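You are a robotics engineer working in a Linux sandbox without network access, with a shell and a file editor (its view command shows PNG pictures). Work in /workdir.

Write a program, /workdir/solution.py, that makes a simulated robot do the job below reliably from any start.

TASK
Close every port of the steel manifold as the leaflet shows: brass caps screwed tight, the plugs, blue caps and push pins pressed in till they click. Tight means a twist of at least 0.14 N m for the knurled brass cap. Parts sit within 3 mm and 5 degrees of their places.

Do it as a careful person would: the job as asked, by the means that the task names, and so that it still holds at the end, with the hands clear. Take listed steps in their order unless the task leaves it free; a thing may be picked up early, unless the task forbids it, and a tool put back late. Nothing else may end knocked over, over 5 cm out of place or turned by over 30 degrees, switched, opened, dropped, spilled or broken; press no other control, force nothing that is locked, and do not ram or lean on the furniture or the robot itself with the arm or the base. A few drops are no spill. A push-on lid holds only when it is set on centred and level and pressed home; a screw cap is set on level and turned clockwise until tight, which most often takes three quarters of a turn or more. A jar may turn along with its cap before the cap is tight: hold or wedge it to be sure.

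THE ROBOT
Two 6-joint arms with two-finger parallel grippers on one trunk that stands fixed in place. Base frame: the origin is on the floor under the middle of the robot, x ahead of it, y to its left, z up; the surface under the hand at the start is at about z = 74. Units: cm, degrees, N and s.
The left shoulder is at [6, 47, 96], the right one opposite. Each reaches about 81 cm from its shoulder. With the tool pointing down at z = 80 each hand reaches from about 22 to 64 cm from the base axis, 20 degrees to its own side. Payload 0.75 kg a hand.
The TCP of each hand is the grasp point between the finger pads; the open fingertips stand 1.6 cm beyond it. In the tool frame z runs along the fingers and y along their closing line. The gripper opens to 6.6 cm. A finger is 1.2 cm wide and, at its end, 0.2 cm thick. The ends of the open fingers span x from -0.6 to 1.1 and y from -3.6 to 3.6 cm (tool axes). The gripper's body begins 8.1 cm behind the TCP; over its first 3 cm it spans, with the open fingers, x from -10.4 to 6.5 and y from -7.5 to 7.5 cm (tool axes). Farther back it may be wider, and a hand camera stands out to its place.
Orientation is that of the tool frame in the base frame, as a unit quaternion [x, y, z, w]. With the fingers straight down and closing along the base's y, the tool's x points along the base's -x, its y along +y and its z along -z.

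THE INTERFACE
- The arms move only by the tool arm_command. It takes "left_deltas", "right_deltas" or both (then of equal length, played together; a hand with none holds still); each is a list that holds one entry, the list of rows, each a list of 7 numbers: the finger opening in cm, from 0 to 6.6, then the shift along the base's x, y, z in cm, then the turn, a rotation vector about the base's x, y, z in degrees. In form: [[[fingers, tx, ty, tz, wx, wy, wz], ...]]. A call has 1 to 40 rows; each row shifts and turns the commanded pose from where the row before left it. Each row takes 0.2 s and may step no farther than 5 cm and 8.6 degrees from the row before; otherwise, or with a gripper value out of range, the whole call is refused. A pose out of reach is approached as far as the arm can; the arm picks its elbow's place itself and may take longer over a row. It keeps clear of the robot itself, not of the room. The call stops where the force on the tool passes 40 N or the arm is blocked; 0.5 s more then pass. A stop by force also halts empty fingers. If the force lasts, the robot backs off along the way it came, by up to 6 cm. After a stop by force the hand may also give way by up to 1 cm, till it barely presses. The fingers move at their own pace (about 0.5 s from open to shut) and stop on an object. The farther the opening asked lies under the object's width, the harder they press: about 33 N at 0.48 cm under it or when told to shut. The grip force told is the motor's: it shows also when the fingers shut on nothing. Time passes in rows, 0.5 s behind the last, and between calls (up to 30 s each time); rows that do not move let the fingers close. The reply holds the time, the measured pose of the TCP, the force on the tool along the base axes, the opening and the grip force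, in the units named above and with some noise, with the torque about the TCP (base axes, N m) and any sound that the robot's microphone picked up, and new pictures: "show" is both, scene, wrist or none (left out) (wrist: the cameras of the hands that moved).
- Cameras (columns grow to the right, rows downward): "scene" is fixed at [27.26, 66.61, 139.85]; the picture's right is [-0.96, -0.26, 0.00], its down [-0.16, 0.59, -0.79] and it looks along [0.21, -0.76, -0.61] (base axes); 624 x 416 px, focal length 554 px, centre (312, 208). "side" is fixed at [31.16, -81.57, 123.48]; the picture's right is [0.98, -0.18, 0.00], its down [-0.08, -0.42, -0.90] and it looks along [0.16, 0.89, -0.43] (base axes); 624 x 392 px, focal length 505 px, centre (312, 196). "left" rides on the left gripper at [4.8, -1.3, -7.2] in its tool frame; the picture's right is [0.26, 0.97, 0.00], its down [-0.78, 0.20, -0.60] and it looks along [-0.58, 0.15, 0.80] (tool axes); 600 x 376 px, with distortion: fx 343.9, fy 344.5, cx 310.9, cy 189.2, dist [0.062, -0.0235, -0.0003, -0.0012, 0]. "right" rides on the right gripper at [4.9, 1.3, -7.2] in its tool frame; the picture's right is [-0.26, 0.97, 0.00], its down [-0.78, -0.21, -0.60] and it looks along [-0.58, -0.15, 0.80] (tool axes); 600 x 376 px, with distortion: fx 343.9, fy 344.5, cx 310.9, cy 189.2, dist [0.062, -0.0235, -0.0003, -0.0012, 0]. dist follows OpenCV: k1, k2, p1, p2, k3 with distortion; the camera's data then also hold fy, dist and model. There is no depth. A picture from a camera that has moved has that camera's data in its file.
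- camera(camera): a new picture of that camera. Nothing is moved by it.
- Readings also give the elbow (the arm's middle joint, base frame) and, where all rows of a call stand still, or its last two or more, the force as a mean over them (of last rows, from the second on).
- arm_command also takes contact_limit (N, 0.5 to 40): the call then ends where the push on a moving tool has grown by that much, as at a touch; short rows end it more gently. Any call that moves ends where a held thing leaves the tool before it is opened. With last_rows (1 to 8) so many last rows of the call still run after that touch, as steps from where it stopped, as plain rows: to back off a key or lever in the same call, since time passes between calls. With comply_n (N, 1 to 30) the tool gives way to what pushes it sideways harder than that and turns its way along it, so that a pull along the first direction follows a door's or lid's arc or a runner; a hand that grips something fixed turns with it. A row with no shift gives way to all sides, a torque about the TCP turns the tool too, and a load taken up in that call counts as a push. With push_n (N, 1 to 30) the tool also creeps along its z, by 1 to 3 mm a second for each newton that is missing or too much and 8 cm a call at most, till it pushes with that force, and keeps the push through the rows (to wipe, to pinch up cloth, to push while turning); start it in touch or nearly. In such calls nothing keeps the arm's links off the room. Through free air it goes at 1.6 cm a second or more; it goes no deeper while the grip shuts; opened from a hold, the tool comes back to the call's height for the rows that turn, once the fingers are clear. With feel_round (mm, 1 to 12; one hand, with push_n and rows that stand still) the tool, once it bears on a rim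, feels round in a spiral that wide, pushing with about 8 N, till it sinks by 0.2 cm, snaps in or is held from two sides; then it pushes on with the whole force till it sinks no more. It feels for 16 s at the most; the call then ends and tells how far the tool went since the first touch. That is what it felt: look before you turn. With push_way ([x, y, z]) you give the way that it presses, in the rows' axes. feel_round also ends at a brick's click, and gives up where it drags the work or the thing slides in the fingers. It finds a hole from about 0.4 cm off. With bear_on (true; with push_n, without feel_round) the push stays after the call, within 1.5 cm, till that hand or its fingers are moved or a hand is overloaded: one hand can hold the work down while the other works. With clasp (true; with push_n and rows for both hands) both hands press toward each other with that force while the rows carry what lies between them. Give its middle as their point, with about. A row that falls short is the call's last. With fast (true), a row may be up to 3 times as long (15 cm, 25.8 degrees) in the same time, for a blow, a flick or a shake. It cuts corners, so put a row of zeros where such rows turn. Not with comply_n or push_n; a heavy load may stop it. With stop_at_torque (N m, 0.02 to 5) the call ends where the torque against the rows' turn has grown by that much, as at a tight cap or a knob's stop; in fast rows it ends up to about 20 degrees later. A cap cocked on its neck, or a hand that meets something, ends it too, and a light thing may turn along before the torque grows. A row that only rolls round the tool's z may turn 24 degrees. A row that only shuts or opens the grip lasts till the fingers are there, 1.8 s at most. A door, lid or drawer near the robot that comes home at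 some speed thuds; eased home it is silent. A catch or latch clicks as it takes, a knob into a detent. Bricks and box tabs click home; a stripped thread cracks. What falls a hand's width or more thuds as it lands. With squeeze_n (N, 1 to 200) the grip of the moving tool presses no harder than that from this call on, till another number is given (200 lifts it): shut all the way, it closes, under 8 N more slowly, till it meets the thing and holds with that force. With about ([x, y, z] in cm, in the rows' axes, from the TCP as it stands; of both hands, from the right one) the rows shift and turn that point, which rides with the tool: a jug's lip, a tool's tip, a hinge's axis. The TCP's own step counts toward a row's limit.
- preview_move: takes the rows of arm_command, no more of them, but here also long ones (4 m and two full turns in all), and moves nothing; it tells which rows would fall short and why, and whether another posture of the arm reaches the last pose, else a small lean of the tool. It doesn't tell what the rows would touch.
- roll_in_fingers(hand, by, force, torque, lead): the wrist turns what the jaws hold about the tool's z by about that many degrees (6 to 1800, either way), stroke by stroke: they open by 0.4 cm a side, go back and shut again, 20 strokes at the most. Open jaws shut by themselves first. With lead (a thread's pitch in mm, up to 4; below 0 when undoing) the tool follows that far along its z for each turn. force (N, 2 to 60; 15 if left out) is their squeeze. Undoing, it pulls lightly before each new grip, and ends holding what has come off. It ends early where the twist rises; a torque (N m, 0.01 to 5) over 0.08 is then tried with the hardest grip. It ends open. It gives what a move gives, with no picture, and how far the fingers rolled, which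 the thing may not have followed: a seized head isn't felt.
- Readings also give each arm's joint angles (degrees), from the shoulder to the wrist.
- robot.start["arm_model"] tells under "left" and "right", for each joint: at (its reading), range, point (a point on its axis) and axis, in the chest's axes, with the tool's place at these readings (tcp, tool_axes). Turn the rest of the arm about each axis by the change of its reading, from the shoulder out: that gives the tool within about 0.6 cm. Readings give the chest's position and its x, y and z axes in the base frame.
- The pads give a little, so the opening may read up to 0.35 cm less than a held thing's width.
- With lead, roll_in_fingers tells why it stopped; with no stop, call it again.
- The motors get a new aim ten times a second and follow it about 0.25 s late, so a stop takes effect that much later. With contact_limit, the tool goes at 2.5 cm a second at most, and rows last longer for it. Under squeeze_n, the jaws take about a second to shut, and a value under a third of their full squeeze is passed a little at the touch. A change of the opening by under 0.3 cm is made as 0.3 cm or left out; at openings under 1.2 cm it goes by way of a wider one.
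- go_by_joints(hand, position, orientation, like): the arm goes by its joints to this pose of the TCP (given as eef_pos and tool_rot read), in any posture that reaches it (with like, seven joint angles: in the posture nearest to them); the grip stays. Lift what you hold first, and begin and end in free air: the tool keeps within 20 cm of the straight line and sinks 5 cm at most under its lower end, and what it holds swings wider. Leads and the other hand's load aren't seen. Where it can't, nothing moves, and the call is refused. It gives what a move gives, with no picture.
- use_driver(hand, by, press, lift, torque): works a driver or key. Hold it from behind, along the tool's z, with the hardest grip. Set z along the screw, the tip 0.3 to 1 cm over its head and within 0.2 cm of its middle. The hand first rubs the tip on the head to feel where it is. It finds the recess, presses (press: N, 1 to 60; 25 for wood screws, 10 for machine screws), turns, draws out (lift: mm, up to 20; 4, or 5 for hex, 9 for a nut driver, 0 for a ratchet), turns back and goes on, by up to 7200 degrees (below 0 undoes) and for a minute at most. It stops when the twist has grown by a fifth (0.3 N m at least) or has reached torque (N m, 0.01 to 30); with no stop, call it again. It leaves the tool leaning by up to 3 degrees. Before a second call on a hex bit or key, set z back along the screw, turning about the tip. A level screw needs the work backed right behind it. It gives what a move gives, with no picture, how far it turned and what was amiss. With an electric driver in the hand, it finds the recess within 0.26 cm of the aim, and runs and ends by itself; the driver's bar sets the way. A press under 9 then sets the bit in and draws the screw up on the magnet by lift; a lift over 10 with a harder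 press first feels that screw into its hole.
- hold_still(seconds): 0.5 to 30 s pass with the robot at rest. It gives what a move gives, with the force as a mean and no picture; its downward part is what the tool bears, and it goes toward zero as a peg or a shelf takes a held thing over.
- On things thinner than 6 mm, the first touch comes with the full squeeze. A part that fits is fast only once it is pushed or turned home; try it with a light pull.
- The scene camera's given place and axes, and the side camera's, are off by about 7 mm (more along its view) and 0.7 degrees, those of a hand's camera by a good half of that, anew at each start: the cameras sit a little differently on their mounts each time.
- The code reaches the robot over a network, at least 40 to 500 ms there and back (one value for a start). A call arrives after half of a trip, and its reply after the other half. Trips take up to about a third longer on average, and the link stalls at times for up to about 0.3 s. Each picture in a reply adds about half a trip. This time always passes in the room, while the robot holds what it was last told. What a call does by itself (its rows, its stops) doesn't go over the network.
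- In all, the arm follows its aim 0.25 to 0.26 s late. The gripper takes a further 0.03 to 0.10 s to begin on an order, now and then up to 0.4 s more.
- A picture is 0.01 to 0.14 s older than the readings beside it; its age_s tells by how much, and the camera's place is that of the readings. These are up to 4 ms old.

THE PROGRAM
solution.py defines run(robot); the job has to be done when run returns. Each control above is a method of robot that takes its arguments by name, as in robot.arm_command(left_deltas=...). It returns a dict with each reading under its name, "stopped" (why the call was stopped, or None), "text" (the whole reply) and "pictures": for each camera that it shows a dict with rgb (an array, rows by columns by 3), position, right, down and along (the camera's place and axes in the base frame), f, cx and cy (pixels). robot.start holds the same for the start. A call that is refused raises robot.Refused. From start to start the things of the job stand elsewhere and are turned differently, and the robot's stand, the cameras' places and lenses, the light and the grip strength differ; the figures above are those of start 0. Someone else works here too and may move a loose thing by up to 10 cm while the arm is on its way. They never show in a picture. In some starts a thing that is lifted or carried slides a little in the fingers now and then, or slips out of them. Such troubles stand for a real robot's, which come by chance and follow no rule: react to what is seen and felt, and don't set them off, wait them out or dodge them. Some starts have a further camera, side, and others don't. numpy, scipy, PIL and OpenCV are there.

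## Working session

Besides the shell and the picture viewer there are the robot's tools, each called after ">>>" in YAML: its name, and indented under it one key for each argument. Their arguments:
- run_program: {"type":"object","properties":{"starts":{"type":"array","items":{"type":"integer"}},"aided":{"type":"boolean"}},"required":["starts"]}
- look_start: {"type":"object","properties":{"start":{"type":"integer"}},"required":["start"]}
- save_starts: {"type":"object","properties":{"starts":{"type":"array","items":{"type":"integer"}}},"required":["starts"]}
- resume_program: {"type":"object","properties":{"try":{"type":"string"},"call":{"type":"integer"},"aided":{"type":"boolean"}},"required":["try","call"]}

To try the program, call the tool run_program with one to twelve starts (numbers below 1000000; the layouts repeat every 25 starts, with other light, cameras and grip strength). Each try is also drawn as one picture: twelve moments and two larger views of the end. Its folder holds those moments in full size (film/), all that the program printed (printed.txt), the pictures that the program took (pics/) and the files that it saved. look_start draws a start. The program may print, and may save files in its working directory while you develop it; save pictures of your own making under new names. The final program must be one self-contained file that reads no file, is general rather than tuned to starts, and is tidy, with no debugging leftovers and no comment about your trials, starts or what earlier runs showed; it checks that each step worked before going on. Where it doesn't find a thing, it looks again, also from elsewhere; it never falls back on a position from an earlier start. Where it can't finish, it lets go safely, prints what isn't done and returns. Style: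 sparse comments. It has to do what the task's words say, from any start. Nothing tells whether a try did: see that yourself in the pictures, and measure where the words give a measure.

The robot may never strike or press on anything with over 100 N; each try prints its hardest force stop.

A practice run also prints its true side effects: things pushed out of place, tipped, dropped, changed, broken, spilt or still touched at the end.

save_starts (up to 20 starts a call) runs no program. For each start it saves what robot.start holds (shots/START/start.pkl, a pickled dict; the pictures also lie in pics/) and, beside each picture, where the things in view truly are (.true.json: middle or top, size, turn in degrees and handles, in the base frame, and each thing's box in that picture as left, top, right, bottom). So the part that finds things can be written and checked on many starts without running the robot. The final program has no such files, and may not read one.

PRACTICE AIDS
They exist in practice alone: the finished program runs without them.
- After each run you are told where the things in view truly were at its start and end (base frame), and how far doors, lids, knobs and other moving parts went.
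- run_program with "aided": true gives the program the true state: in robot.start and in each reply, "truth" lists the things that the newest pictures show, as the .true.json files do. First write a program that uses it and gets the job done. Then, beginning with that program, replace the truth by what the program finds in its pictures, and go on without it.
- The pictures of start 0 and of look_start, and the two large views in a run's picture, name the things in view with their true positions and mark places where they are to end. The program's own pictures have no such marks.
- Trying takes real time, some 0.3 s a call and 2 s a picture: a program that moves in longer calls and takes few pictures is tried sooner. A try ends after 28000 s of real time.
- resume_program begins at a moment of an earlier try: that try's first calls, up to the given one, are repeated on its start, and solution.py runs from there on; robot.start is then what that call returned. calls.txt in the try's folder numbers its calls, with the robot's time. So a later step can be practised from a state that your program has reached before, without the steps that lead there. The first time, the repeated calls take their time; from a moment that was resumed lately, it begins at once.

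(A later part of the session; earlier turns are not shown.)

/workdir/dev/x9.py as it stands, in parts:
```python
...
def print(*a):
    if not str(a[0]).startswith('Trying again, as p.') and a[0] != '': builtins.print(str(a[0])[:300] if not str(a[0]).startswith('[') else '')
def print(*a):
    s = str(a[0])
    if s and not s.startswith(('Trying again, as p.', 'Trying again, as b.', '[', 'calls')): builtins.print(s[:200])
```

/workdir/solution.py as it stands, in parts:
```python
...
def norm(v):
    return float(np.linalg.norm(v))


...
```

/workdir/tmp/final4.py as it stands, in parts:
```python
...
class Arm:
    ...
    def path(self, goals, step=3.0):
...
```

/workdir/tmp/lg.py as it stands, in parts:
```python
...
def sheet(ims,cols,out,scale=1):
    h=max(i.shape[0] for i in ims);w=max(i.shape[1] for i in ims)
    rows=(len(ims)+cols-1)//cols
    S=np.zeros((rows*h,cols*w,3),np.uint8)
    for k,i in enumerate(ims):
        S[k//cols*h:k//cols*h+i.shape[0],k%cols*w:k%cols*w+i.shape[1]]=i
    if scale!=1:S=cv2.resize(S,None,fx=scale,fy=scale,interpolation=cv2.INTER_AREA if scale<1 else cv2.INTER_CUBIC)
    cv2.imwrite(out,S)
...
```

>>> resume_program:
  try: "059_start1052"
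  call: 494

```text
start 1052: the program ran to its end; ended at 914 s after 0 calls; force stops 2, the hardest at 40 N; side effects: mf pin1 is still touched; picture: runs/061_start1052/film.png
truly, at the start (base frame, cm): valve face cover middle [54.1, 18.6, 74.7], turned -97.0 degrees; large port plug middle [68.3, -19.3, 75.3], turned -78.0 degrees; large port plug middle [62.4, -28.3, 75.3], turned -110.0 degrees; small port plug middle [56.0, -15.3, 75.3], turned -120.0 degrees; small port plug middle [67.6, -13.0, 75.3], turned -90.0 degrees; small port plug middle [46.9, -30.1, 75.3], turned -109.0 degrees; thread cap middle [49.0, -14.4, 74.8], turned -109.0 degrees; thread cap middle [61.0, -20.4, 74.8], turned -78.0 degrees; knurled brass cap middle [38.3, 16.2, 74.9], turned -83.0 degrees; knurled brass cap middle [49.0, 27.7, 74.9], turned -121.0 degrees; push pin middle [64.2, 27.7, 76.2], turned -89.0 degrees; push pin middle [64.3, 23.3, 76.2], turned -89.0 degrees; steel manifold middle [55.7, 1.0, 77.3], turned -90.0 degrees; push pin holder middle [64.2, 25.5, 75.3], turned -89.0 degrees
truly, at the end (base frame, cm): valve face cover middle [58.7, 1.0, 79.2], turned -90.0 degrees; large port plug middle [68.3, -19.3, 75.3], turned -78.0 degrees; large port plug middle [62.4, -28.3, 75.3], turned -110.0 degrees; small port plug middle [56.0, -15.3, 75.3], turned -120.0 degrees; small port plug middle [67.6, -13.0, 75.3], turned -90.0 degrees; small port plug middle [46.9, -30.1, 75.3], turned -109.0 degrees; thread cap middle [49.0, -14.4, 74.8], turned -109.0 degrees; thread cap middle [61.0, -20.4, 74.8], turned -78.0 degrees; knurled brass cap middle [52.5, -8.6, 80.2], turned -70.0 degrees; knurled brass cap middle [52.5, 10.6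, 80.2], turned -91.0 degrees; push pin middle [64.2, 27.8, 76.2], turned -89.0 degrees; push pin middle [58.6, -1.2, 79.7], turned -142.0 degrees; steel manifold middle [55.7, 1.0, 77.3], turned -90.0 degrees; leaflet middle [81.1, 6.0, 87.3], turned -91.0 degrees; push pin holder middle [64.2, 25.6, 75.3], turned -89.0 degrees
t: 913.8
left_eef_pos: [58.43, -0.47, 83.16]
left_tool_rot: [0.308, 0.873, -0.154, 0.347]
left_wrist_force: [-4.1, 4.6, 9.8]
left_mean force: [-4.37, 5.45, 10.21]
left_torque: [0.03, -0.11, -0.04]
left_grip_width: 0.0
left_gripper_force: 23.8
left_joint angles: [41.9, 57.0, 0.0, 52.3, 2.4, 26.2, 1.2]
left_elbow: [27.2, 28.0, 107.29]
right_eef_pos: [32.05, -40.68, 100.61]
right_tool_rot: [-0.124, 0.992, -0.013, 0.005]
right_wrist_force: [1.2, -1.1, -0.3]
right_mean force: [0.24, -0.01, 0.1]
right_torque: [-0.04, -0.01, 0.03]
right_grip_width: 3.57
right_gripper_force: 0.0
right_joint angles: [14.7, -16.4, 0.0, 117.7, -1.5, 78.3, 0.6]
right_elbow: [3.29, -47.71, 126.49]
left joints allow a turn about the tool's z of: [170.0, -170.0]
chest position: [-0.01, -0.01, 96.0]
chest axes: [[1.0, 0.0, 0.0001], [0.0, 1.0, 0.0], [-0.0001, 0.0, 1.0]]
heard: snap
stops so far: 2, the hardest at 40 N
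```

```bash
cd /workdir && cp tmp/final4.py solution.py && cmp solution.py tmp/final4.py && echo restored
```

```text
restored
```

```bash
cd /workdir && cmp solution.py tmp/final4.py && echo same
```

```text
same
```

>>> run_program:
  starts: [1060,1061,1062,1063,1064,1065,1066,1067,1068,1069,1070,1071]

```text
start 1060: the program ran to its end; ended at 1645 s after 976 calls; force stops 1, the hardest at 40 N; side effects: none; picture: runs/062_start1060/film.png
truly, at the start (base frame, cm): valve face cover middle [52.9, 11.8, 74.7], turned -54.0 degrees; large port plug middle [68.8, -27.3, 75.3], turned -66.0 degrees; large port plug middle [61.6, -27.8, 75.3], turned -75.0 degrees; small port plug middle [69.2, -16.6, 75.3], turned -123.0 degrees; small port plug middle [64.0, -37.8, 75.3], turned -91.0 degrees; small port plug middle [55.2, -42.3, 75.3], turned -58.0 degrees; thread cap middle [37.7, -24.6, 74.8], turned -61.0 degrees; thread cap middle [47.2, -31.2, 74.8], turned -60.0 degrees; knurled brass cap middle [38.5, -1.5, 74.9], turned -114.0 degrees; knurled brass cap middle [55.3, 21.1, 74.9], turned -112.0 degrees; push pin middle [65.1, 19.1, 76.2], turned -72.0 degrees; push pin middle [66.5, 15.0, 76.2], turned -72.0 degrees; steel manifold middle [55.7, -9.0, 77.3], turned -90.0 degrees; push pin holder middle [65.8, 17.1, 75.3], turned -72.0 degrees
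truly, at the end (base frame, cm): valve face cover middle [58.6, -9.0, 79.2], turned -90.0 degrees; large port plug middle [58.7, -18.8, 78.7], turned -38.0 degrees; large port plug middle [58.7, 0.8, 78.7], turned -34.0 degrees; small port plug middle [52.5, -12.6, 78.7], turned -152.0 degrees; small port plug middle [52.5, -9.0, 78.7], turned -56.0 degrees; small port plug middle [52.5, -5.4, 78.7], turned -19.0 degrees; thread cap middle [58.7, -3.0, 80.2], turned 79.0 degrees; thread cap middle [58.7, -15.0, 80.2], turned -29.0 degrees; knurled brass cap middle [52.5, -18.6, 80.2], turned -92.0 degrees; knurled brass cap middle [52.5, 0.6, 80.2], turned -84.0 degrees; push pin middle [58.7, -6.8, 79.5], turned -86.0 degrees; push pin middle [58.7, -11.2, 79.6], turned -85.0 degrees
The brass cap on M1 holds against 0.32 N m.
The brass cap on M2 holds against 0.22 N m.
Trying again, as the red plug sticks short of home.
Trying again, as the left arm was stopped: stopped in row 7 (left hand): the force on the tool passed its limit at 40 N (the readings are from after the stop); the commanded pose is now the measured one.
Trying again, as the left arm was stopped: stopped in row 7 (left hand): the held thing left the tool; the commanded pose is now the measured one.
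Every port is closed.

start 1061: the program ran to its end; ended at 1731 s after 989 calls; force stops 0; side effects: none; picture: runs/062_start1061/film.png
truly, at the start (base frame, cm): valve face cover middle [50.6, 20.2, 74.7], turned -114.0 degrees; large port plug middle [66.3, -5.8, 75.3], turned -98.0 degrees; large port plug middle [73.7, -23.7, 75.3], turned -76.0 degrees; small port plug middle [45.9, -8.3, 75.3], turned -83.0 degrees; small port plug middle [59.8, -21.5, 75.3], turned -72.0 degrees; small port plug middle [49.8, -20.4, 75.3], turned -112.0 degrees; thread cap middle [35.9, -13.4, 74.8], turned -126.0 degrees; thread cap middle [62.0, -29.8, 74.8], turned -107.0 degrees; knurled brass cap middle [46.2, 11.4, 74.9], turned -93.0 degrees; knurled brass cap middle [48.2, 28.4, 74.9], turned -88.0 degrees; push pin middle [65.2, 28.1, 76.2], turned -106.0 degrees; push pin middle [64.0, 23.9, 76.2], turned -106.0 degrees; steel manifold middle [55.7, 1.0, 77.3], turned -90.0 degrees
truly, at the end (base frame, cm): valve face cover middle [58.7, 1.0, 79.2], turned -90.0 degrees; large port plug middle [58.7, -8.8, 78.7], turned -11.0 degrees; large port plug middle [58.7, 10.8, 78.7], turned 44.0 degrees; small port plug middle [52.5, 4.6, 78.7], turned -59.0 degrees; small port plug middle [52.5, 1.0, 78.7], turned -53.0 degrees; thread cap middle [58.7, 7.0, 80.2], turned -109.0 degrees; thread cap middle [58.7, -5.0, 80.2], turned -80.0 degrees; knurled brass cap middle [52.5, -8.6, 80.2], turned -108.0 degrees; knurled brass cap middle [52.5, 10.6, 80.2], turned -58.0 degrees; push pin middle [58.7, 3.2, 79.5], turned -125.0 degrees; push pin middle [58.7, -1.2, 79.6], turned -167.0 degrees; push pin holder middle [64.7, 26.0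, 75.3], turned -107.0 degrees
The brass cap on M1 holds against 0.20 N m.
The brass cap on M2 holds against 0.20 N m.
Trying again, as the red plug is not seen where it was.
Trying again, as the red plug is not seen where it was.
Every port is closed.

start 1062: the program ran to its end; ended at 1659 s after 892 calls; force stops 0; side effects: none; picture: runs/062_start1062/film.png
truly, at the start (base frame, cm): valve face cover middle [56.9, 18.9, 74.7], turned -105.0 degrees; large port plug middle [64.2, -15.7, 75.3], turned -90.0 degrees; large port plug middle [60.9, -23.8, 75.3], turned -93.0 degrees; small port plug middle [51.5, -22.0, 75.3], turned -64.0 degrees; small port plug middle [46.4, -21.7, 75.3], turned -85.0 degrees; small port plug middle [65.9, -28.1, 75.3], turned -121.0 degrees; thread cap middle [43.4, -12.7, 74.8], turned -108.0 degrees; thread cap middle [48.6, -28.5, 74.8], turned -122.0 degrees; knurled brass cap middle [49.7, 18.6, 74.9], turned -66.0 degrees; knurled brass cap middle [43.5, 18.9, 74.9], turned -111.0 degrees; push pin middle [66.1, 23.7, 76.2], turned -54.0 degrees; push pin middle [68.7, 20.2, 76.2], turned -54.0 degrees; steel manifold middle [55.7, 1.0, 77.3], turned -90.0 degrees
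truly, at the end (base frame, cm): valve face cover middle [58.7, 1.0, 79.2], turned -90.0 degrees; large port plug middle [58.7, -8.8, 78.7], turned -79.0 degrees; large port plug middle [58.7, 10.8, 78.7], turned -52.0 degrees; small port plug middle [52.5, 1.0, 78.7], turned -23.0 degrees; small port plug middle [52.5, -2.6, 78.7], turned -77.0 degrees; small port plug middle [52.5, 4.6, 78.7], turned -94.0 degrees; thread cap middle [58.7, 7.0, 80.2], turned -93.0 degrees; thread cap middle [58.7, -5.0, 80.2], turned 167.0 degrees; knurled brass cap middle [52.5, -8.6, 80.2], turned -60.0 degrees; knurled brass cap middle [52.5, 10.6, 80.2], turned -67.0 degrees; push pin middle [58.7, 3.2, 79.6], turned -74.0 degrees; push pin middle [58.7, -1.2, 79.6], turned -72.0 degrees
The brass cap on M1 holds against 0.15 N m.
The brass cap on M2 holds against 0.22 N m.
Every port is closed.

start 1063: the program ran to its end; ended at 1633 s after 887 calls; force stops 0; side effects: none; picture: runs/062_start1063/film.png
truly, at the start (base frame, cm): valve face cover middle [57.8, 25.7, 74.7], turned -78.0 degrees; large port plug middle [66.0, -17.3, 75.3], turned -94.0 degrees; large port plug middle [62.4, -28.1, 75.3], turned -92.0 degrees; small port plug middle [57.4, -17.6, 75.3], turned -101.0 degrees; small port plug middle [60.1, -23.1, 75.3], turned -54.0 degrees; small port plug middle [53.6, -29.9, 75.3], turned -53.0 degrees; thread cap middle [42.6, -14.1, 74.8], turned -85.0 degrees; thread cap middle [48.2, -23.4, 74.8], turned -123.0 degrees; knurled brass cap middle [42.6, 18.6, 74.9], turned -91.0 degrees; knurled brass cap middle [48.3, 20.0, 74.9], turned -121.0 degrees; push pin middle [68.0, 26.7, 76.2], turned -109.0 degrees; push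 pin middle [66.6, 22.5, 76.2], turned -109.0 degrees; steel manifold middle [55.7, 1.0, 77.3], turned -90.0 degrees
truly, at the end (base frame, cm): valve face cover middle [58.7, 1.0, 79.2], turned -90.0 degrees; large port plug middle [58.7, -8.8, 78.7], turned -83.0 degrees; large port plug middle [58.7, 10.8, 78.7], turned -43.0 degrees; small port plug middle [52.5, 4.6, 78.7], turned -119.0 degrees; small port plug middle [52.5, 1.0, 78.7], turned -32.0 degrees; small port plug middle [52.5, -2.6, 78.7], turned -27.0 degrees; thread cap middle [58.7, 7.0, 80.2], turned -68.0 degrees; thread cap middle [58.7, -5.0, 80.2], turned -23.0 degrees; knurled brass cap middle [52.5, 10.6, 80.2], turned -44.0 degrees; knurled brass cap middle [52.5, -8.6, 80.2], turned -120.0 degrees; push pin middle [58.7, -1.2, 79.6], turned -123.0 degrees; push pin middle [58.7, 3.2, 79.6], turned -125.0 degrees
The brass cap on M1 holds against 0.23 N m.
The brass cap on M2 holds against 0.27 N m.
Trying again, as the cover is not seen where it was.
Every port is closed.

start 1064: the program ran to its end; ended at 1596 s after 919 calls; force stops 0; side effects: none; picture: runs/062_start1064/film.png
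truly, at the start (base frame, cm): valve face cover middle [52.4, 25.2, 74.7], turned -103.0 degrees; large port plug middle [62.5, -20.0, 75.3], turned -101.0 degrees; large port plug middle [64.1, -30.3, 75.3], turned -99.0 degrees; small port plug middle [52.8, -21.4, 75.3], turned -94.0 degrees; small port plug middle [60.9, -14.4, 75.3], turned -72.0 degrees; small port plug middle [54.8, -27.6, 75.3], turned -83.0 degrees; thread cap middle [41.0, -6.4, 74.8], turned -55.0 degrees; thread cap middle [41.0, -22.4, 74.8], turned -63.0 degrees; knurled brass cap middle [46.0, 13.6, 74.9], turned -58.0 degrees; knurled brass cap middle [55.1, 32.3, 74.9], turned -106.0 degrees; push pin middle [66.9, 28.4, 76.2], turned -84.0 degrees; push pin middle [67.3, 24.0, 76.2], turned -84.0 degrees; steel manifold middle [55.7, 1.0, 77.3], turned -90.0 degrees
truly, at the end (base frame, cm): valve face cover middle [58.7, 1.0, 79.2], turned -91.0 degrees; large port plug middle [58.7, -8.8, 78.7], turned -84.0 degrees; large port plug middle [58.7, 10.8, 78.7], turned -53.0 degrees; small port plug middle [52.5, 1.0, 78.7], turned -22.0 degrees; small port plug middle [52.5, 4.6, 78.7], turned -59.0 degrees; small port plug middle [52.5, -2.6, 78.7], turned -60.0 degrees; thread cap middle [58.7, 7.0, 80.2], turned -46.0 degrees; thread cap middle [58.7, -5.0, 80.2], turned -159.0 degrees; knurled brass cap middle [52.5, 10.6, 80.2], turned -11.0 degrees; knurled brass cap middle [52.5, -8.6, 80.2], turned -81.0 degrees; push pin middle [58.7, 3.2, 79.6], turned -106.0 degrees; push pin middle [58.7, -1.2, 79.6], turned -99.0 degrees
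The brass cap on M1 holds against 0.29 N m.
The brass cap on M2 holds against 0.24 N m.
Trying again, as the cover is not seen where it was.
Trying again, as the left arm has no room for the push pin.
Every port is closed.

start 1065: the program ran to its end; ended at 1647 s after 938 calls; force stops 0; side effects: none; picture: runs/062_start1065/film.png
truly, at the start (base frame, cm): valve face cover middle [57.3, 18.9, 74.7], turned -64.0 degrees; large port plug middle [67.5, -16.9, 75.3], turned -81.0 degrees; large port plug middle [65.0, -22.3, 75.3], turned -75.0 degrees; small port plug middle [55.9, -17.5, 75.3], turned -68.0 degrees; small port plug middle [43.1, -11.0, 75.3], turned -84.0 degrees; small port plug middle [60.9, -34.2, 75.3], turned -55.0 degrees; thread cap middle [46.6, -19.0, 74.8], turned -102.0 degrees; thread cap middle [48.7, -29.5, 74.8], turned -82.0 degrees; knurled brass cap middle [41.9, 10.7, 74.9], turned -87.0 degrees; knurled brass cap middle [54.2, 28.9, 74.9], turned -88.0 degrees; push pin middle [67.2, 21.2, 76.2], turned -93.0 degrees; push pin middle [66.9, 16.8, 76.2], turned -93.0 degrees; steel manifold middle [55.7, 1.0, 77.3], turned -90.0 degrees
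truly, at the end (base frame, cm): valve face cover middle [58.7, 1.0, 79.2], turned -89.0 degrees; large port plug middle [58.7, -8.8, 78.7], turned -69.0 degrees; large port plug middle [58.7, 10.8, 78.7], turned -39.0 degrees; small port plug middle [52.5, 1.0, 78.7], turned -54.0 degrees; small port plug middle [52.5, 4.6, 78.7], turned -56.0 degrees; small port plug middle [52.5, -2.6, 78.7], turned -26.0 degrees; thread cap middle [58.7, -5.0, 80.2], turned -18.0 degrees; thread cap middle [58.7, 7.0, 80.2], turned -37.0 degrees; knurled brass cap middle [52.5, 10.6, 80.2], turned -35.0 degrees; knurled brass cap middle [52.5, -8.6, 80.2], turned -99.0 degrees; push pin middle [58.7, -1.2, 79.6], turned -119.0 degrees; push pin middle [58.7, 3.2, 79.6], turned -111.0 degrees
The brass cap on M1 holds against 0.22 N m.
The brass cap on M2 holds against 0.16 N m.
Every port is closed.

start 1066: the program ran to its end; ended at 1616 s after 902 calls; force stops 0; side effects: none; picture: runs/062_start1066/film.png
truly, at the start (base frame, cm): valve face cover middle [54.1, 25.3, 74.7], turned -59.0 degrees; large port plug middle [68.2, -18.4, 75.3], turned -110.0 degrees; large port plug middle [62.9, -16.0, 75.3], turned -81.0 degrees; small port plug middle [46.5, -20.2, 75.3], turned -107.0 degrees; small port plug middle [59.4, -23.7, 75.3], turned -116.0 degrees; small port plug middle [61.5, -31.8, 75.3], turned -91.0 degrees; thread cap middle [51.5, -14.0, 74.8], turned -88.0 degrees; thread cap middle [39.7, -24.2, 74.8], turned -105.0 degrees; knurled brass cap middle [45.7, 8.0, 74.9], turned -75.0 degrees; knurled brass cap middle [43.7, 23.6, 74.9], turned -71.0 degrees; push pin middle [63.3, 27.0, 76.2], turned -70.0 degrees; push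 pin middle [64.9, 22.9, 76.2], turned -70.0 degrees; steel manifold middle [55.7, 1.0, 77.3], turned -90.0 degrees
truly, at the end (base frame, cm): valve face cover middle [58.7, 1.0, 79.2], turned -90.0 degrees; large port plug middle [58.7, -8.8, 78.7], turned -78.0 degrees; large port plug middle [58.7, 10.8, 78.7], turned -30.0 degrees; small port plug middle [52.5, 4.6, 78.7], turned -8.0 degrees; small port plug middle [52.5, 1.0, 78.7], turned -97.0 degrees; small port plug middle [52.5, -2.6, 78.7], turned -53.0 degrees; thread cap middle [58.7, -5.0, 80.2], turned -126.0 degrees; thread cap middle [58.7, 7.0, 80.2], turned -68.0 degrees; knurled brass cap middle [52.5, -8.6, 80.2], turned -133.0 degrees; knurled brass cap middle [52.5, 10.6, 80.2], turned -33.0 degrees; push pin middle [58.7, -1.2, 79.6], turned -46.0 degrees; push pin middle [58.7, 3.2, 79.6], turned -97.0 degrees; push pin holder middle [64.1, 25.0, 75.3], turned -70.0 degrees
Trying again, as the left arm was stopped: stopped in row 7 (left hand): the held thing left the tool; the commanded pose is now the measured one.
The brass cap on M1 holds against 0.20 N m.
The brass cap on M2 holds against 0.20 N m.
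Every port is closed.

start 1067: the program ran to its end; ended at 1915 s after 888 calls; force stops 0; side effects: none; picture: runs/062_start1067/film.png
truly, at the start (base frame, cm): valve face cover middle [56.3, 26.6, 74.7], turned -100.0 degrees; large port plug middle [63.4, -18.5, 75.3], turned -87.0 degrees; large port plug middle [64.4, -24.2, 75.3], turned -92.0 degrees; small port plug middle [48.9, -13.9, 75.3], turned -72.0 degrees; small port plug middle [57.0, -18.1, 75.3], turned -109.0 degrees; small port plug middle [60.7, -33.2, 75.3], turned -99.0 degrees; thread cap middle [37.9, -15.8, 74.8], turned -116.0 degrees; thread cap middle [48.8, -23.0, 74.8], turned -57.0 degrees; knurled brass cap middle [37.6, 17.1, 74.9], turned -89.0 degrees; knurled brass cap middle [48.1, 19.6, 74.9], turned -111.0 degrees; push pin middle [64.4, 22.3, 76.2], turned -93.0 degrees; push pin middle [64.3, 17.9, 76.2], turned -93.0 degrees; steel manifold middle [55.7, 1.0, 77.3], turned -90.0 degrees
truly, at the end (base frame, cm): valve face cover middle [58.7, 1.0, 79.2], turned -89.0 degrees; large port plug middle [58.7, -8.8, 78.7], turned -72.0 degrees; large port plug middle [58.7, 10.8, 78.7], turned -33.0 degrees; small port plug middle [52.5, -2.6, 78.7], turned -60.0 degrees; small port plug middle [52.5, 4.6, 78.7], turned -127.0 degrees; small port plug middle [52.5, 1.0, 78.7], turned -68.0 degrees; thread cap middle [58.7, 7.0, 80.2], turned -96.0 degrees; thread cap middle [58.7, -5.0, 80.2], turned -124.0 degrees; knurled brass cap middle [52.5, -8.6, 80.2], turned -82.0 degrees; knurled brass cap middle [52.5, 10.6, 80.2], turned -72.0 degrees; push pin middle [58.7, -1.2, 79.5], turned -79.0 degrees; push pin middle [58.7, 3.2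, 79.6], turned -98.0 degrees
The brass cap on M1 holds against 0.21 N m.
The brass cap on M2 holds against 0.31 N m.
Trying again, as the red plug is not seen where it was.
Every port is closed.

start 1068: the program ran to its end; ended at 1725 s after 952 calls; force stops 0; side effects: none; picture: runs/062_start1068/film.png
truly, at the start (base frame, cm): valve face cover middle [54.9, 22.6, 74.7], turned -115.0 degrees; large port plug middle [68.8, -10.3, 75.3], turned -96.0 degrees; large port plug middle [67.8, -23.9, 75.3], turned -64.0 degrees; small port plug middle [52.8, -17.6, 75.3], turned -71.0 degrees; small port plug middle [67.9, -15.9, 75.3], turned -103.0 degrees; small port plug middle [57.8, -17.6, 75.3], turned -118.0 degrees; thread cap middle [42.9, -18.7, 74.8], turned -80.0 degrees; thread cap middle [38.3, -25.1, 74.8], turned -114.0 degrees; knurled brass cap middle [38.5, 14.3, 74.9], turned -86.0 degrees; knurled brass cap middle [44.8, 16.8, 74.9], turned -62.0 degrees; push pin middle [69.1, 27.5, 76.2], turned -109.0 degrees; push pin middle [67.7, 23.3, 76.2], turned -109.0 degrees; steel manifold middle [55.7, 1.0, 77.3], turned -90.0 degrees
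truly, at the end (base frame, cm): valve face cover middle [58.7, 1.0, 79.2], turned -89.0 degrees; large port plug middle [58.7, -8.8, 78.7], turned -71.0 degrees; large port plug middle [58.7, 10.8, 78.7], turned -23.0 degrees; small port plug middle [52.5, 1.0, 78.7], turned -57.0 degrees; small port plug middle [52.5, -2.6, 78.7], turned -99.0 degrees; small port plug middle [52.5, 4.6, 78.7], turned -80.0 degrees; thread cap middle [58.7, 7.0, 80.2], turned -53.0 degrees; thread cap middle [58.7, -5.0, 80.2], turned 16.0 degrees; knurled brass cap middle [52.5, -8.6, 80.2], turned -72.0 degrees; knurled brass cap middle [52.5, 10.6, 80.2], turned -17.0 degrees; push pin middle [58.7, -1.2, 79.6], turned -126.0 degrees; push pin middle [58.7, 3.2, 79.6], turned -128.0 degrees
The brass cap on M1 holds against 0.19 N m.
The brass cap on M2 holds against 0.25 N m.
Trying again, as the cover does not lie flat.
Trying again, as the left arm has no room for the cover.
Every port is closed.

start 1069: the program ran to its end; ended at 1671 s after 837 calls; force stops 0; side effects: none; picture: runs/062_start1069/film.png
truly, at the start (base frame, cm): valve face cover middle [54.9, 18.9, 74.7], turned -113.0 degrees; large port plug middle [70.5, -19.6, 75.3], turned -54.0 degrees; large port plug middle [62.6, -19.7, 75.3], turned -54.0 degrees; small port plug middle [51.1, -18.9, 75.3], turned -58.0 degrees; small port plug middle [55.9, -25.2, 75.3], turned -61.0 degrees; small port plug middle [56.7, -32.6, 75.3], turned -87.0 degrees; thread cap middle [39.9, -17.5, 74.8], turned -82.0 degrees; thread cap middle [45.4, -22.6, 74.8], turned -58.0 degrees; knurled brass cap middle [37.3, 13.3, 74.9], turned -83.0 degrees; knurled brass cap middle [48.2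, 28.9, 74.9], turned -70.0 degrees; push pin middle [66.6, 21.3, 76.2], turned -91.0 degrees; push pin middle [66.5, 16.9, 76.2], turned -91.0 degrees; steel manifold middle [55.7, 1.0, 77.3], turned -90.0 degrees
truly, at the end (base frame, cm): valve face cover middle [58.7, 1.0, 79.2], turned -90.0 degrees; large port plug middle [58.7, -8.8, 78.7], turned -18.0 degrees; large port plug middle [58.7, 10.8, 78.7], turned -11.0 degrees; small port plug middle [52.5, 4.6, 78.7], turned 23.0 degrees; small port plug middle [52.5, 1.0, 78.7], turned -38.0 degrees; small port plug middle [52.5, -2.6, 78.7], turned -55.0 degrees; thread cap middle [58.7, 7.0, 80.2], turned -87.0 degrees; thread cap middle [58.7, -5.0, 80.2], turned 43.0 degrees; knurled brass cap middle [52.5, -8.6, 80.2], turned -65.0 degrees; knurled brass cap middle [52.5, 10.6, 80.2], turned -40.0 degrees; push pin middle [58.7, -1.2, 79.6], turned -111.0 degrees; push pin middle [58.7, 3.2, 79.6], turned -101.0 degrees
The brass cap on M1 holds against 0.33 N m.
The brass cap on M2 holds against 0.33 N m.
Every port is closed.

start 1070: the program ran to its end; ended at 1563 s after 912 calls; force stops 0; side effects: none; picture: runs/062_start1070/film.png
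truly, at the start (base frame, cm): valve face cover middle [56.2, 21.6, 74.7], turned -120.0 degrees; large port plug middle [63.7, -16.1, 75.3], turned -61.0 degrees; large port plug middle [64.4, -22.6, 75.3], turned -81.0 degrees; small port plug middle [56.0, -15.1, 75.3], turned -88.0 degrees; small port plug middle [52.8, -24.5, 75.3], turned -77.0 degrees; small port plug middle [49.4, -29.7, 75.3], turned -97.0 degrees; thread cap middle [46.7, -8.2, 74.8], turned -90.0 degrees; thread cap middle [51.5, -17.7, 74.8], turned -116.0 degrees; knurled brass cap middle [46.0, 12.9, 74.9], turned -53.0 degrees; knurled brass cap middle [45.6, 20.0, 74.9], turned -62.0 degrees; push pin middle [67.5, 26.7, 76.2], turned -105.0 degrees; push pin middle [66.3, 22.4, 76.2], turned -105.0 degrees; steel manifold middle [55.7, 1.0, 77.3], turned -90.0 degrees
truly, at the end (base frame, cm): valve face cover middle [58.7, 1.0, 79.2], turned -90.0 degrees; large port plug middle [58.7, -8.8, 78.7], turned -42.0 degrees; large port plug middle [58.7, 10.8, 78.7], turned -42.0 degrees; small port plug middle [52.5, 1.0, 78.7], turned -79.0 degrees; small port plug middle [52.5, -2.6, 78.7], turned -53.0 degrees; small port plug middle [52.5, 4.6, 78.7], turned -162.0 degrees; thread cap middle [58.7, 7.0, 80.2], turned -104.0 degrees; thread cap middle [58.7, -5.0, 80.2], turned -161.0 degrees; knurled brass cap middle [52.5, -8.6, 80.2], turned -54.0 degrees; knurled brass cap middle [52.5, 10.6, 80.2], turned -21.0 degrees; push pin middle [58.7, 3.2, 79.6], turned -122.0 degrees; push pin middle [58.7, -1.2, 79.6], turned -129.0 degrees
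The brass cap on M1 holds against 0.21 N m.
The brass cap on M2 holds against 0.25 N m.
Trying again, as the cover does not lie flat.
Trying again, as the cover is not seen where it was.
Every port is closed.

start 1071: the program ran to its end; ended at 1421 s after 840 calls; force stops 0; side effects: none; picture: runs/062_start1071/film.png
truly, at the start (base frame, cm): valve face cover middle [54.7, 21.9, 74.7], turned -87.0 degrees; large port plug middle [62.9, -19.2, 75.3], turned -88.0 degrees; large port plug middle [71.6, -27.2, 75.3], turned -116.0 degrees; small port plug middle [44.9, -11.6, 75.3], turned -63.0 degrees; small port plug middle [46.1, -18.9, 75.3], turned -120.0 degrees; small port plug middle [51.2, -26.4, 75.3], turned -53.0 degrees; thread cap middle [52.0, -16.4, 74.8], turned -110.0 degrees; thread cap middle [35.6, -14.8, 74.8], turned -51.0 degrees; knurled brass cap middle [48.1, 18.3, 74.9], turned -71.0 degrees; knurled brass cap middle [41.2, 17.5, 74.9], turned -102.0 degrees; push pin middle [64.8, 29.5, 76.2], turned -95.0 degrees; push pin middle [64.5, 25.1, 76.2], turned -95.0 degrees; steel manifold middle [55.7, 1.0, 77.3], turned -90.0 degrees
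truly, at the end (base frame, cm): valve face cover middle [58.7, 1.0, 79.2], turned -89.0 degrees; large port plug middle [58.7, 10.8, 78.7], turned -45.0 degrees; large port plug middle [58.7, -8.8, 78.7], turned -76.0 degrees; small port plug middle [52.5, -2.6, 78.7], turned -56.0 degrees; small port plug middle [52.5, 4.6, 78.7], turned -21.0 degrees; small port plug middle [52.5, 1.0, 78.7], turned 43.0 degrees; thread cap middle [58.7, -5.0, 80.2], turned -160.0 degrees; thread cap middle [58.7, 7.0, 80.2], turned -30.0 degrees; knurled brass cap middle [52.5, -8.6, 80.2], turned -69.0 degrees; knurled brass cap middle [52.5, 10.6, 80.2], turned -56.0 degrees; push pin middle [58.7, -1.2, 79.5], turned -77.0 degrees; push pin middle [58.7, 3.2, 79.6], turned -117.0 degrees; push pin holder middle [64.7, 27.1, 75.3], turned -94.0 degrees
The brass cap on M1 holds against 0.24 N m.
The brass cap on M2 holds against 0.24 N m.
Every port is closed.
```

```bash
cd /workdir && ls runs/062_start1061/pics | grep png | tail -3; ls runs/062_start1060/pics | grep png | tr '\n' ' ' | cut -c1500-; echo; grep -n "STROKES\|TIGHT\|BACKSTROKE\|PITCH" solution.py; grep -n "say(" dev/p*.py | grep -i "twist\|stroke\|tight"; ls dev; cat dev/mk; cat tmp/sd
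```

```text
988_right.png
990_right.png
992_right.png
ht.png 583_right.png 585_right.png 600_right.png 604_left.png 607_left.png 609_left.png 612_left.png 614_left.png 618_left.png 623_left.png 625_left.png 627_left.png 636_left.png 639_right.png 643_right.png 645_right.png 647_right.png 649_right.png 653_right.png 658_right.png 660_right.png 662_right.png 664_right.png 679_right.png 683_right.png 686_right.png 688_right.png 690_right.png 692_right.png 696_right.png 700_right.png 702_right.png 704_right.png 706_right.png 721_right.png 725_right.png 728_right.png 730_right.png 732_right.png 734_right.png 738_right.png 743_right.png 745_right.png 747_right.png 756_right.png 759_left.png 762_left.png 764_left.png 767_left.png 769_left.png 773_left.png 777_left.png 779_left.png 781_left.png 783_left.png 807_left.png 810_left.png 812_left.png 814_left.png 817_left.png 833_left.png 836_left.png 838_left.png 840_left.png 842_left.png 853_left.png 856_right.png 859_right.png 861_right.png 864_right.png 866_right.png 870_right.png 874_right.png 876_right.png 878_right.png 880_right.png 897_right.png 900_right.png 903_right.png 905_right.png 907_right.png 909_right.png 913_right.png 917_right.png 920_right.png 922_right.png 924_right.png 934_right.png 936_right.png 951_right.png 954_right.png 957_right.png 959_right.png 961_right.png 963_right.png 967_right.png 971_right.png 973_right.png 975_right.png 977_right.png 995_right.png 998_right.png 

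1397:BACKSTROKE = ((-1, 0.5), (-0.5, 0.8), (0, 1), (0.5, 1), (1.1, 1))
1398:STROKES = 20
1399:PITCH = 0.21
1400:TIGHT, AMPLY_TIGHT = 0.15, 0.19
1700:        for stroke in range(STROKES):
1706:                arm.move(*[pose(swing * share, lift) for share, lift in BACKSTROKE])
1711:            arm.follow([pose(swing - angle, -PITCH * angle / 360) for angle in np.arange(5, 2 * swing + 1, 5)],
1717:            height = max(height - PITCH * swing / 180, 0)
1718:            if stroke == STROKES - 1 or (stroke >= 13 and np.median(twists[-4:]) > np.median(twists[:8]) + 0.07):
1720:            if tightness >= AMPLY_TIGHT:
1722:        if tightness >= TIGHT:
dev/p5.py:353:            say(1, 'stroke', stroke, twists[-1], gap, arm.stopped)
dev/p5.py:358:        say(1, 'twists', ' '.join(str(int(100 * t)) for t in twists), np.array(frictions))
base.py
cal.py
cam.py
e1.py
e2.py
e3.py
e4.py
e5.py
e6.py
e7.py
e8.py
final
hook.py
k2_.py
k_.py
kin.py
kin2.py
mk
old
p1.py
p2.py
p3.py
p4.py
p5.py
state.py
t1.py
x.py
x1.py
x2.py
x3.py
x4.py
x5.py
x6.py
x7.py
x8.py
x9.py
#!/bin/bash
cd /workdir/dev; cat "$@" hook.py > ../solution.py
#!/bin/bash
# tmp/sd RUN[_start] lo hi [grep]
r=${1%%_*}; s=${1#*_}; [ "$s" = "$1" ] && s='*'
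awk -v lo=$2 -v hi=$3 '{n=substr($1,2)+0; if(n>=lo&&n<=hi)print}' /workdir/runs/$(printf %03d $r)_start$s/said.txt | grep -E "${4:-.}" | sed -E 's/ +/ /g; s/\[ /[/g; s/ \]/]/g; s/; the commanded.*//' | cut -c1-${W:-190}
```

View /workdir/runs/062_start1061/film.png

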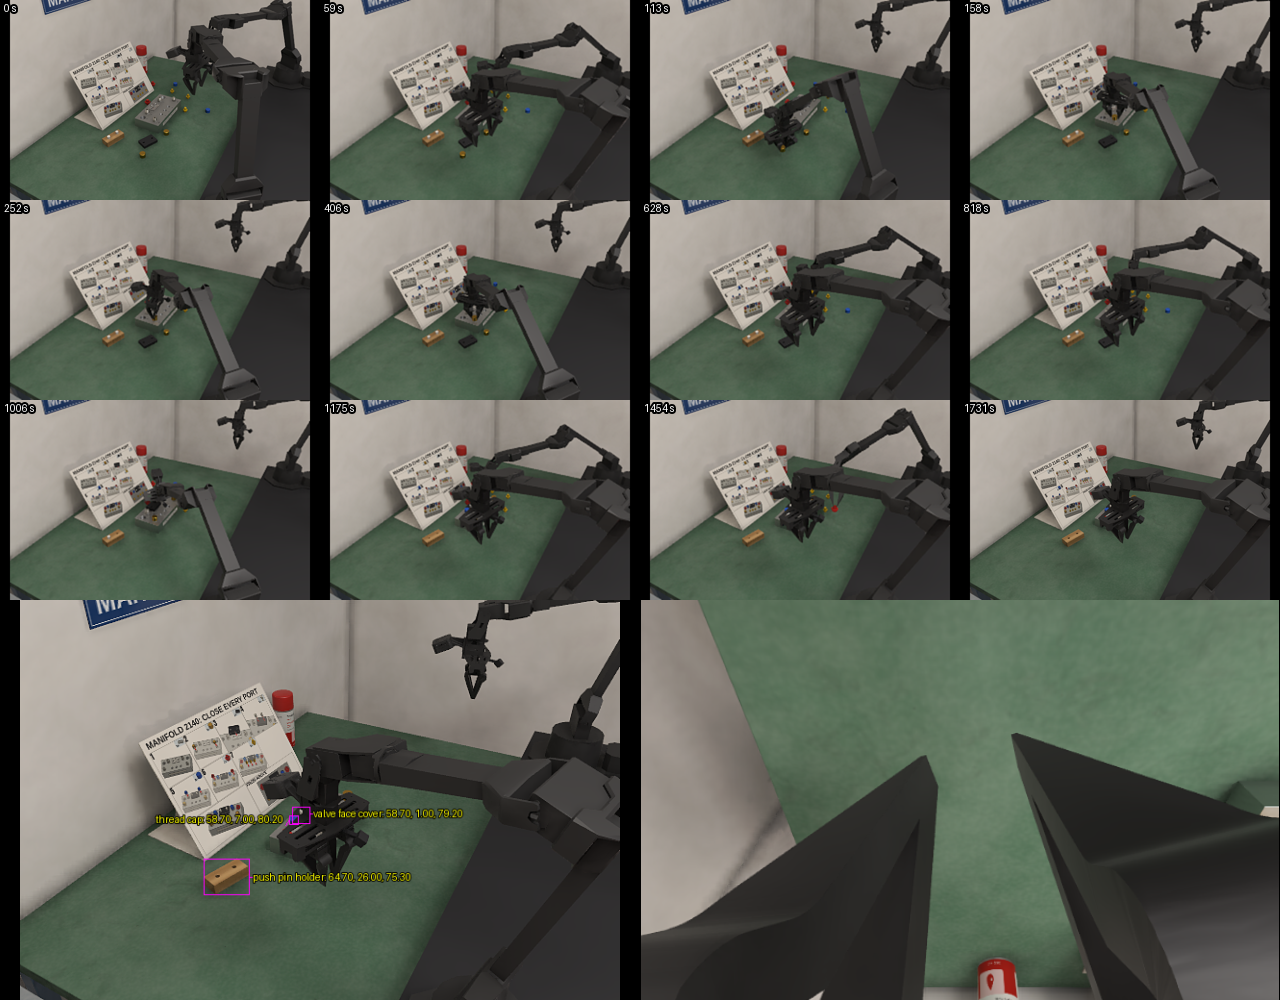

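```bash
cd /workdir && ls runs/062_start1061/pics | grep png | sort -n | tail -4; cat > tmp/two.py <<'E'
import sys,glob,cv2,numpy as np
sys.path.insert(0,'/workdir/tmp')
from lg import sheet
def pics(d,lo,hi):
    out=[]
    for f in sorted(glob.glob(f'/workdir/runs/{d}/pics/*.png'),key=lambda f:int(f.split('/')[-1].split('_')[0])):
        n=int(f.split('/')[-1].split('_')[0])
        if lo<=n<=hi:
            im=np.ascontiguousarray(cv2.imread(f)[::-1,::-1]);cv2.putText(im,d[-4:]+' '+f.split('/')[-1],(4,16),0,.55,(0,0,255),2);out.append(im)
    return out
sheet(pics('062_start1060',783,853)+pics('062_start1061',0,9999)[-4:],4,'/workdir/tmp/a.png',0.6)
E
python3 tmp/two.py; grep -h twists runs/0[45]*_start*/said.txt 2>/dev/null | tail -30 | cut -c1-220
```

```text
1030_right.png
1033_right.png
1035_right.png
1052_right.png
[547] twists 16 13 17 16 17 18 20 19 36 28 25 24 35 29 [0.1  0.1  0.11 0.12 0.13 0.11 0.09]
[250] twists 12 12 17 11 12 14 12 13 13 10 30 24 23 26 [0.1  0.09 0.1  0.11 0.08 0.08 0.09]
[456] twists 14 16 16 16 13 22 20 25 32 26 35 28 27 24 [0.07 0.1  0.1  0.11 0.09 0.09 0.05]
[336] twists 40 40 35 35 35 39 33 44 42 43 43 41 43 41 37 43 51 41 46 [0.16 0.09 0.09 0.07 0.07 0.15 0.1  0.06 0.15 0.1  0.08 0.12]
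[224] twists 11 10 17 20 13 10 15 18 27 38 33 30 34 29 [0.09 0.06 0.14 0.04 0.15 0.08 0.02]
[547] twists 15 16 26 27 29 34 26 26 28 28 31 36 31 24 31 32 24 29 32 27 [0.03 0.1  0.14 0.11 0.11 0.14 0.11 0.08 0.09 0.15 0.08 0.1  0.04]
[348] twists 14 17 38 31 35 35 26 30 27 30 35 32 30 30 31 23 31 24 37 33 [0.11 0.11 0.05 0.05 0.08 0.06 0.15 0.12 0.06 0.06 0.11 0.05 0.15]
[555] twists 19 18 12 16 16 30 29 27 25 32 28 26 28 33 [0.06 0.12 0.09 0.1  0.11 0.11 0.12]
[327] twists 16 18 34 42 35 33 40 40 33 38 37 38 43 37 32 43 33 35 36 37 [0.08 0.09 0.1  0.1  0.15 0.12 0.1  0.11 0.09 0.1  0.14 0.1  0.09]
[562] twists 14 20 12 17 14 12 15 14 24 34 28 36 31 27 [0.08 0.07 0.1  0.07 0.05 0.05 0.04]
[274] twists 32 33 36 29 33 36 40 45 39 41 33 35 40 41 43 44 [0.16 0.08 0.09 0.14 0.09 0.16 0.13 0.1  0.08]
[603] twists 8 28 32 33 30 29 32 31 29 28 27 27 36 31 29 32 25 30 40 30 [0.07 0.05 0.04 0.13 0.06 0.06 0.04 0.09 0.04 0.   0.04 0.08 0.03]
```

View /workdir/tmp/a.png

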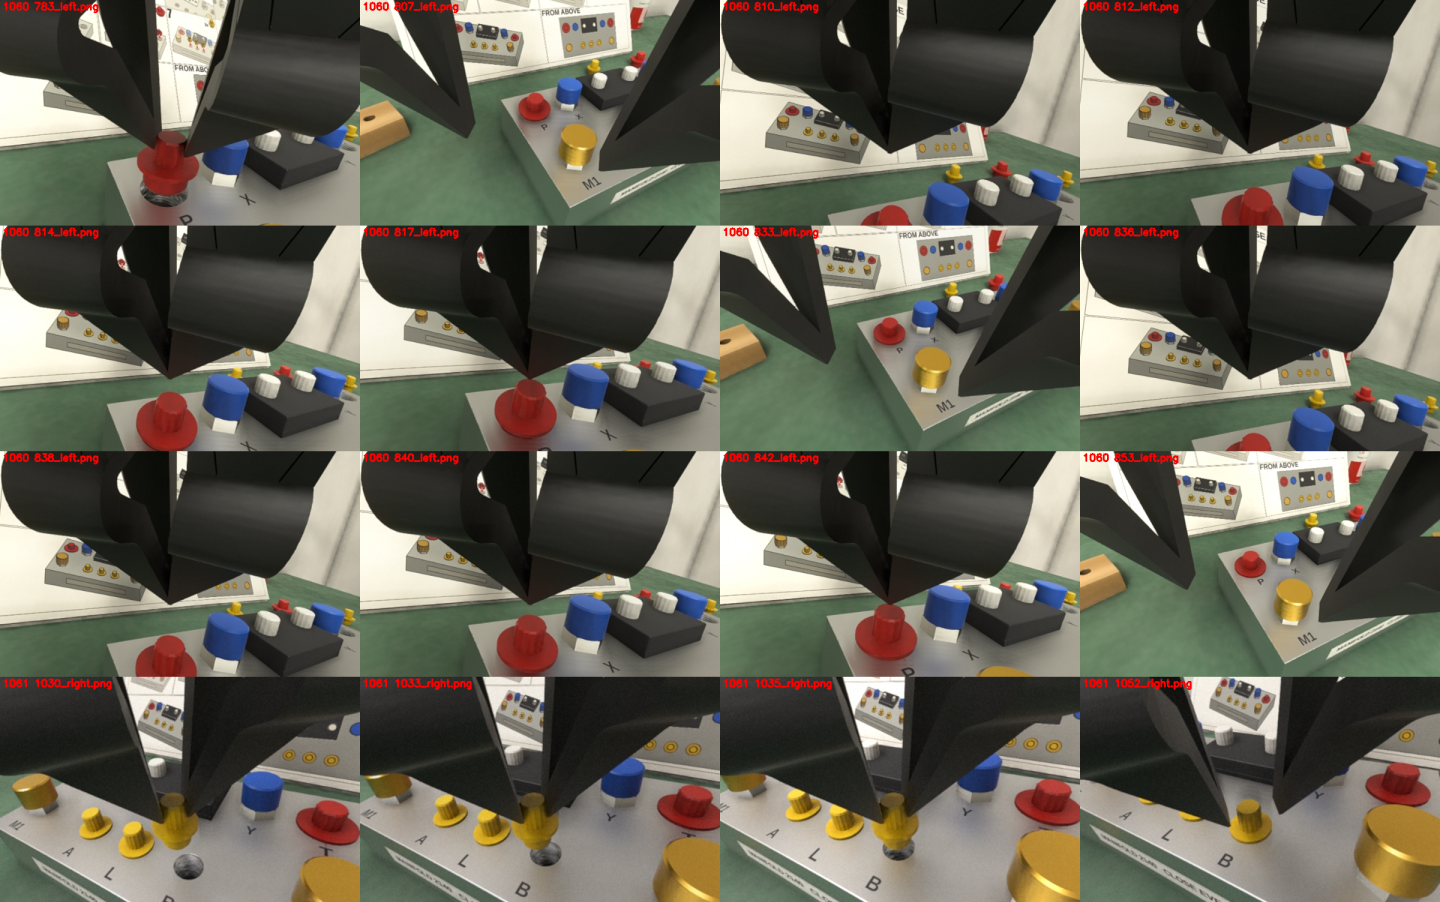

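```bash
cd /workdir && sed -n 1617,1627p solution.py; for s in 1062 1065; do echo $s; ls runs/062_start$s/pics | grep png | sort -n | awk -F_ '{n=$1+0; if(n-p>60) print "gap", p, n, $2; p=n}'; ls runs/062_start$s/pics | grep png | sort -n | awk -F_ '$1+0>0{c++; n=$1+0; if(n-p>60) print "pics before", c-1, "-> next pic no", n; p=n}'; done; python3 - <<'E'
for s,lo,hi in ((1062,225,275),(1065,425,490)):
    t=[float(l.split()[1]) for l in open(f'/workdir/runs/062_start{s}/calls.txt')]
    print(s,' '.join(f"{i+1}:{t[i]-t[i-1]:.1f}" for i in range(lo,hi)))
E
```

```text
    @staticmethod
    def let_go(arm):
        """Slackens the grip, lest the pads flick the part away, then opens the fingers and lifts them off."""
        arm.held = None
        for squeeze in (10, 3):
            arm.grip(0.0, squeeze_n=squeeze)
        arm.grip(min(arm.width + 1.1, 6.6))
        p, R = arm.pose()
        arm.move((p + 2.2 * UP, R), step=0.5, squeeze_n=200)

1062
gap 96 299 left.png
gap 361 493 right.png
pics before 34 -> next pic no 299
pics before 55 -> next pic no 493
1065
gap 95 240 left.png
gap 304 494 right.png
pics before 34 -> next pic no 240
pics before 55 -> next pic no 494
1062 226:1.3 227:1.5 228:1.5 229:5.9 230:1.8 231:1.5 232:1.7 233:4.5 234:1.5 235:1.3 236:1.5 237:1.5 238:7.5 239:1.7 240:1.3 241:1.7 242:4.5 243:1.5 244:1.3 245:1.5 246:1.5 247:8.3 248:1.7 249:1.3 250:1.4 251:1.2 252:1.3 253:1.5 254:1.9 255:0.9 256:9.0 257:4.0 258:0.9 259:3.8 260:1.5 261:0.8 262:1.7 263:0.9 264:1.4 265:0.9 266:1.5 267:0.8 268:1.6 269:1.5 270:2.1 271:0.9 272:1.4 273:2.3 274:1.5 275:0.9
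1065 426:1.6 427:4.4 428:1.4 429:1.2 430:1.4 431:1.4 432:7.8 433:1.6 434:1.1 435:1.2 436:1.2 437:1.2 438:1.4 439:1.8 440:0.8 441:1.5 442:4.9 443:4.0 444:0.8 445:7.1 446:1.6 447:0.8 448:1.4 449:0.8 450:1.6 451:0.8 452:1.3 453:0.8 454:1.4 455:1.4 456:2.0 457:0.8 458:1.7 459:3.2 460:1.2 461:0.8 462:1.5 463:0.7 464:1.3 465:0.8 466:1.3 467:0.8 468:1.3 469:1.1 470:1.2 471:1.4 472:1.5 473:1.2 474:1.2 475:1.2 476:1.2 477:1.4 478:1.7 479:1.1 480:4.4 481:0.8 482:3.9 483:0.7 484:5.2 485:1.2 486:0.8 487:1.4 488:0.8 489:1.5 490:0.8
```

```bash
cd /workdir && cat > tmp/twist_test.py <<'E'
import numpy as np
from scipy.spatial.transform import Rotation
def run(robot):
    r = robot.start
    hand = min(("left", "right"), key=lambda h: r[h + "_grip_width"] if r[h + "_gripper_force"] > 5 else 99)
    z = Rotation.from_quat(r[hand + "_tool_rot"]).as_matrix()[:, 2]
    def go(g, step, n, **k):
        rows = [[g, 0, 0, 0, *map(float, z * step)]] * n + [[g, 0, 0, 0, 0, 0, 0]] * 2
        return robot.arm_command(**{hand + "_deltas": [rows]}, **k)
    def tq(r):
        return round(float(-np.array(r[hand + "_torque"]) @ z), 2)
    def cap():
        r = robot.camera(camera=hand)
        p = np.array(robot.start[hand + "_eef_pos"])
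        for t in r.get("truth", []):
            if "brass" in str(t.get("name")) and np.linalg.norm(np.array(t.get("middle", [0, 0, 0]))[:2] - p[:2]) < 3:
                return {k: v for k, v in t.items() if "turn" in k}
    print(hand, r[hand + "_grip_width"], r[hand + "_gripper_force"], cap())
    for limit in (0.14, 0.14, 0.17, 0.17, 0.2, 0.2, 0.24, 0.24):
        out = []
        for g in (3.6, 0.0):
            go(3.6, 0, 2)
            a0 = go(3.6, 0, 1)[hand + "_joint angles"][-1]
            go(3.6, -2, 6)
            go(g, 0, 5)
            a1 = go(g, 0, 1)[hand + "_joint angles"][-1]
            r = go(g, 1.0, 12, stop_at_torque=limit)
            a2 = r[hand + "_joint angles"][-1]
            out.append((g, bool(r["stopped"]), round(a2 - a1, 1), tq(r)))
            go(3.6, 0, 3)
            if r["stopped"]:
                go(3.6, (12 - abs(a2 - a1)) / 4, 4)
        print(limit, out, cap())
E
cp tmp/twist_test.py solution.py
```

```text
(no output)
```

>>> resume_program:
  try: "062_start1062"
  call: 250
  aided: true

```text
start 1062: the program ran to its end; ended at 794 s after 127 calls; force stops 0; side effects: none; picture: runs/063_start1062/film.png
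truly, at the start (base frame, cm): valve face cover middle [56.9, 18.9, 74.7], turned -105.0 degrees; large port plug middle [64.2, -15.7, 75.3], turned -90.0 degrees; large port plug middle [60.9, -23.8, 75.3], turned -93.0 degrees; small port plug middle [51.5, -22.0, 75.3], turned -64.0 degrees; small port plug middle [46.4, -21.7, 75.3], turned -85.0 degrees; small port plug middle [65.9, -28.1, 75.3], turned -121.0 degrees; thread cap middle [43.4, -12.7, 74.8], turned -108.0 degrees; thread cap middle [48.6, -28.5, 74.8], turned -122.0 degrees; knurled brass cap middle [49.7, 18.6, 74.9], turned -66.0 degrees; knurled brass cap middle [43.5, 18.9, 74.9], turned -111.0 degrees; push pin middle [66.1, 23.7, 76.2], turned -54.0 degrees; push pin middle [68.7, 20.2, 76.2], turned -54.0 degrees; steel manifold middle [55.7, 1.0, 77.3], turned -90.0 degrees
truly, at the end (base frame, cm): valve face cover middle [56.9, 18.9, 74.7], turned -105.0 degrees; large port plug middle [64.2, -15.7, 75.3], turned -90.0 degrees; large port plug middle [60.9, -23.8, 75.3], turned -93.0 degrees; small port plug middle [51.5, -22.0, 75.3], turned -64.0 degrees; small port plug middle [46.4, -21.7, 75.3], turned -85.0 degrees; small port plug middle [65.9, -28.1, 75.3], turned -121.0 degrees; thread cap middle [43.4, -12.7, 74.8], turned -108.0 degrees; thread cap middle [48.6, -28.5, 74.8], turned -122.0 degrees; knurled brass cap middle [49.7, 18.6, 74.9], turned -66.0 degrees; knurled brass cap middle [52.5, 10.6, 80.2], turned -67.0 degrees; push pin middle [66.1, 23.7, 76.2], turned -54.0 degrees; push pin middle [68.7, 20.2, 76.2], turned -54.0 degrees; steel manifold middle [55.7, 1.0, 77.3], turned -90.0 degrees; push pin holder middle [67.4, 22.0, 75.3], turned -54.0 degrees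; leaflet middle [79.5, -7.8, 87.3], turned -89.0 degrees
left 2.42 25.5 None
0.14 [(3.6, False, -11.9, 0.1), (0.0, True, -1.3, -0.24)] None
0.14 [(3.6, False, -11.6, 0.1), (0.0, True, -1.1, -0.18)] None
0.17 [(3.6, False, -11.6, 0.11), (0.0, True, -1.2, -0.19)] None
0.17 [(3.6, False, -11.6, 0.05), (0.0, True, -1.9, -0.14)] None
0.2 [(3.6, False, -11.8, -0.01), (0.0, True, -2.4, -0.03)] None
0.2 [(3.6, False, -11.7, 0.11), (0.0, True, -3.2, -0.02)] None
0.24 [(3.6, False, -11.3, 0.11), (0.0, False, -11.0, 0.28)] None
0.24 [(3.6, False, -11.7, 0.12), (0.0, False, -11.5, 0.2)] None
```

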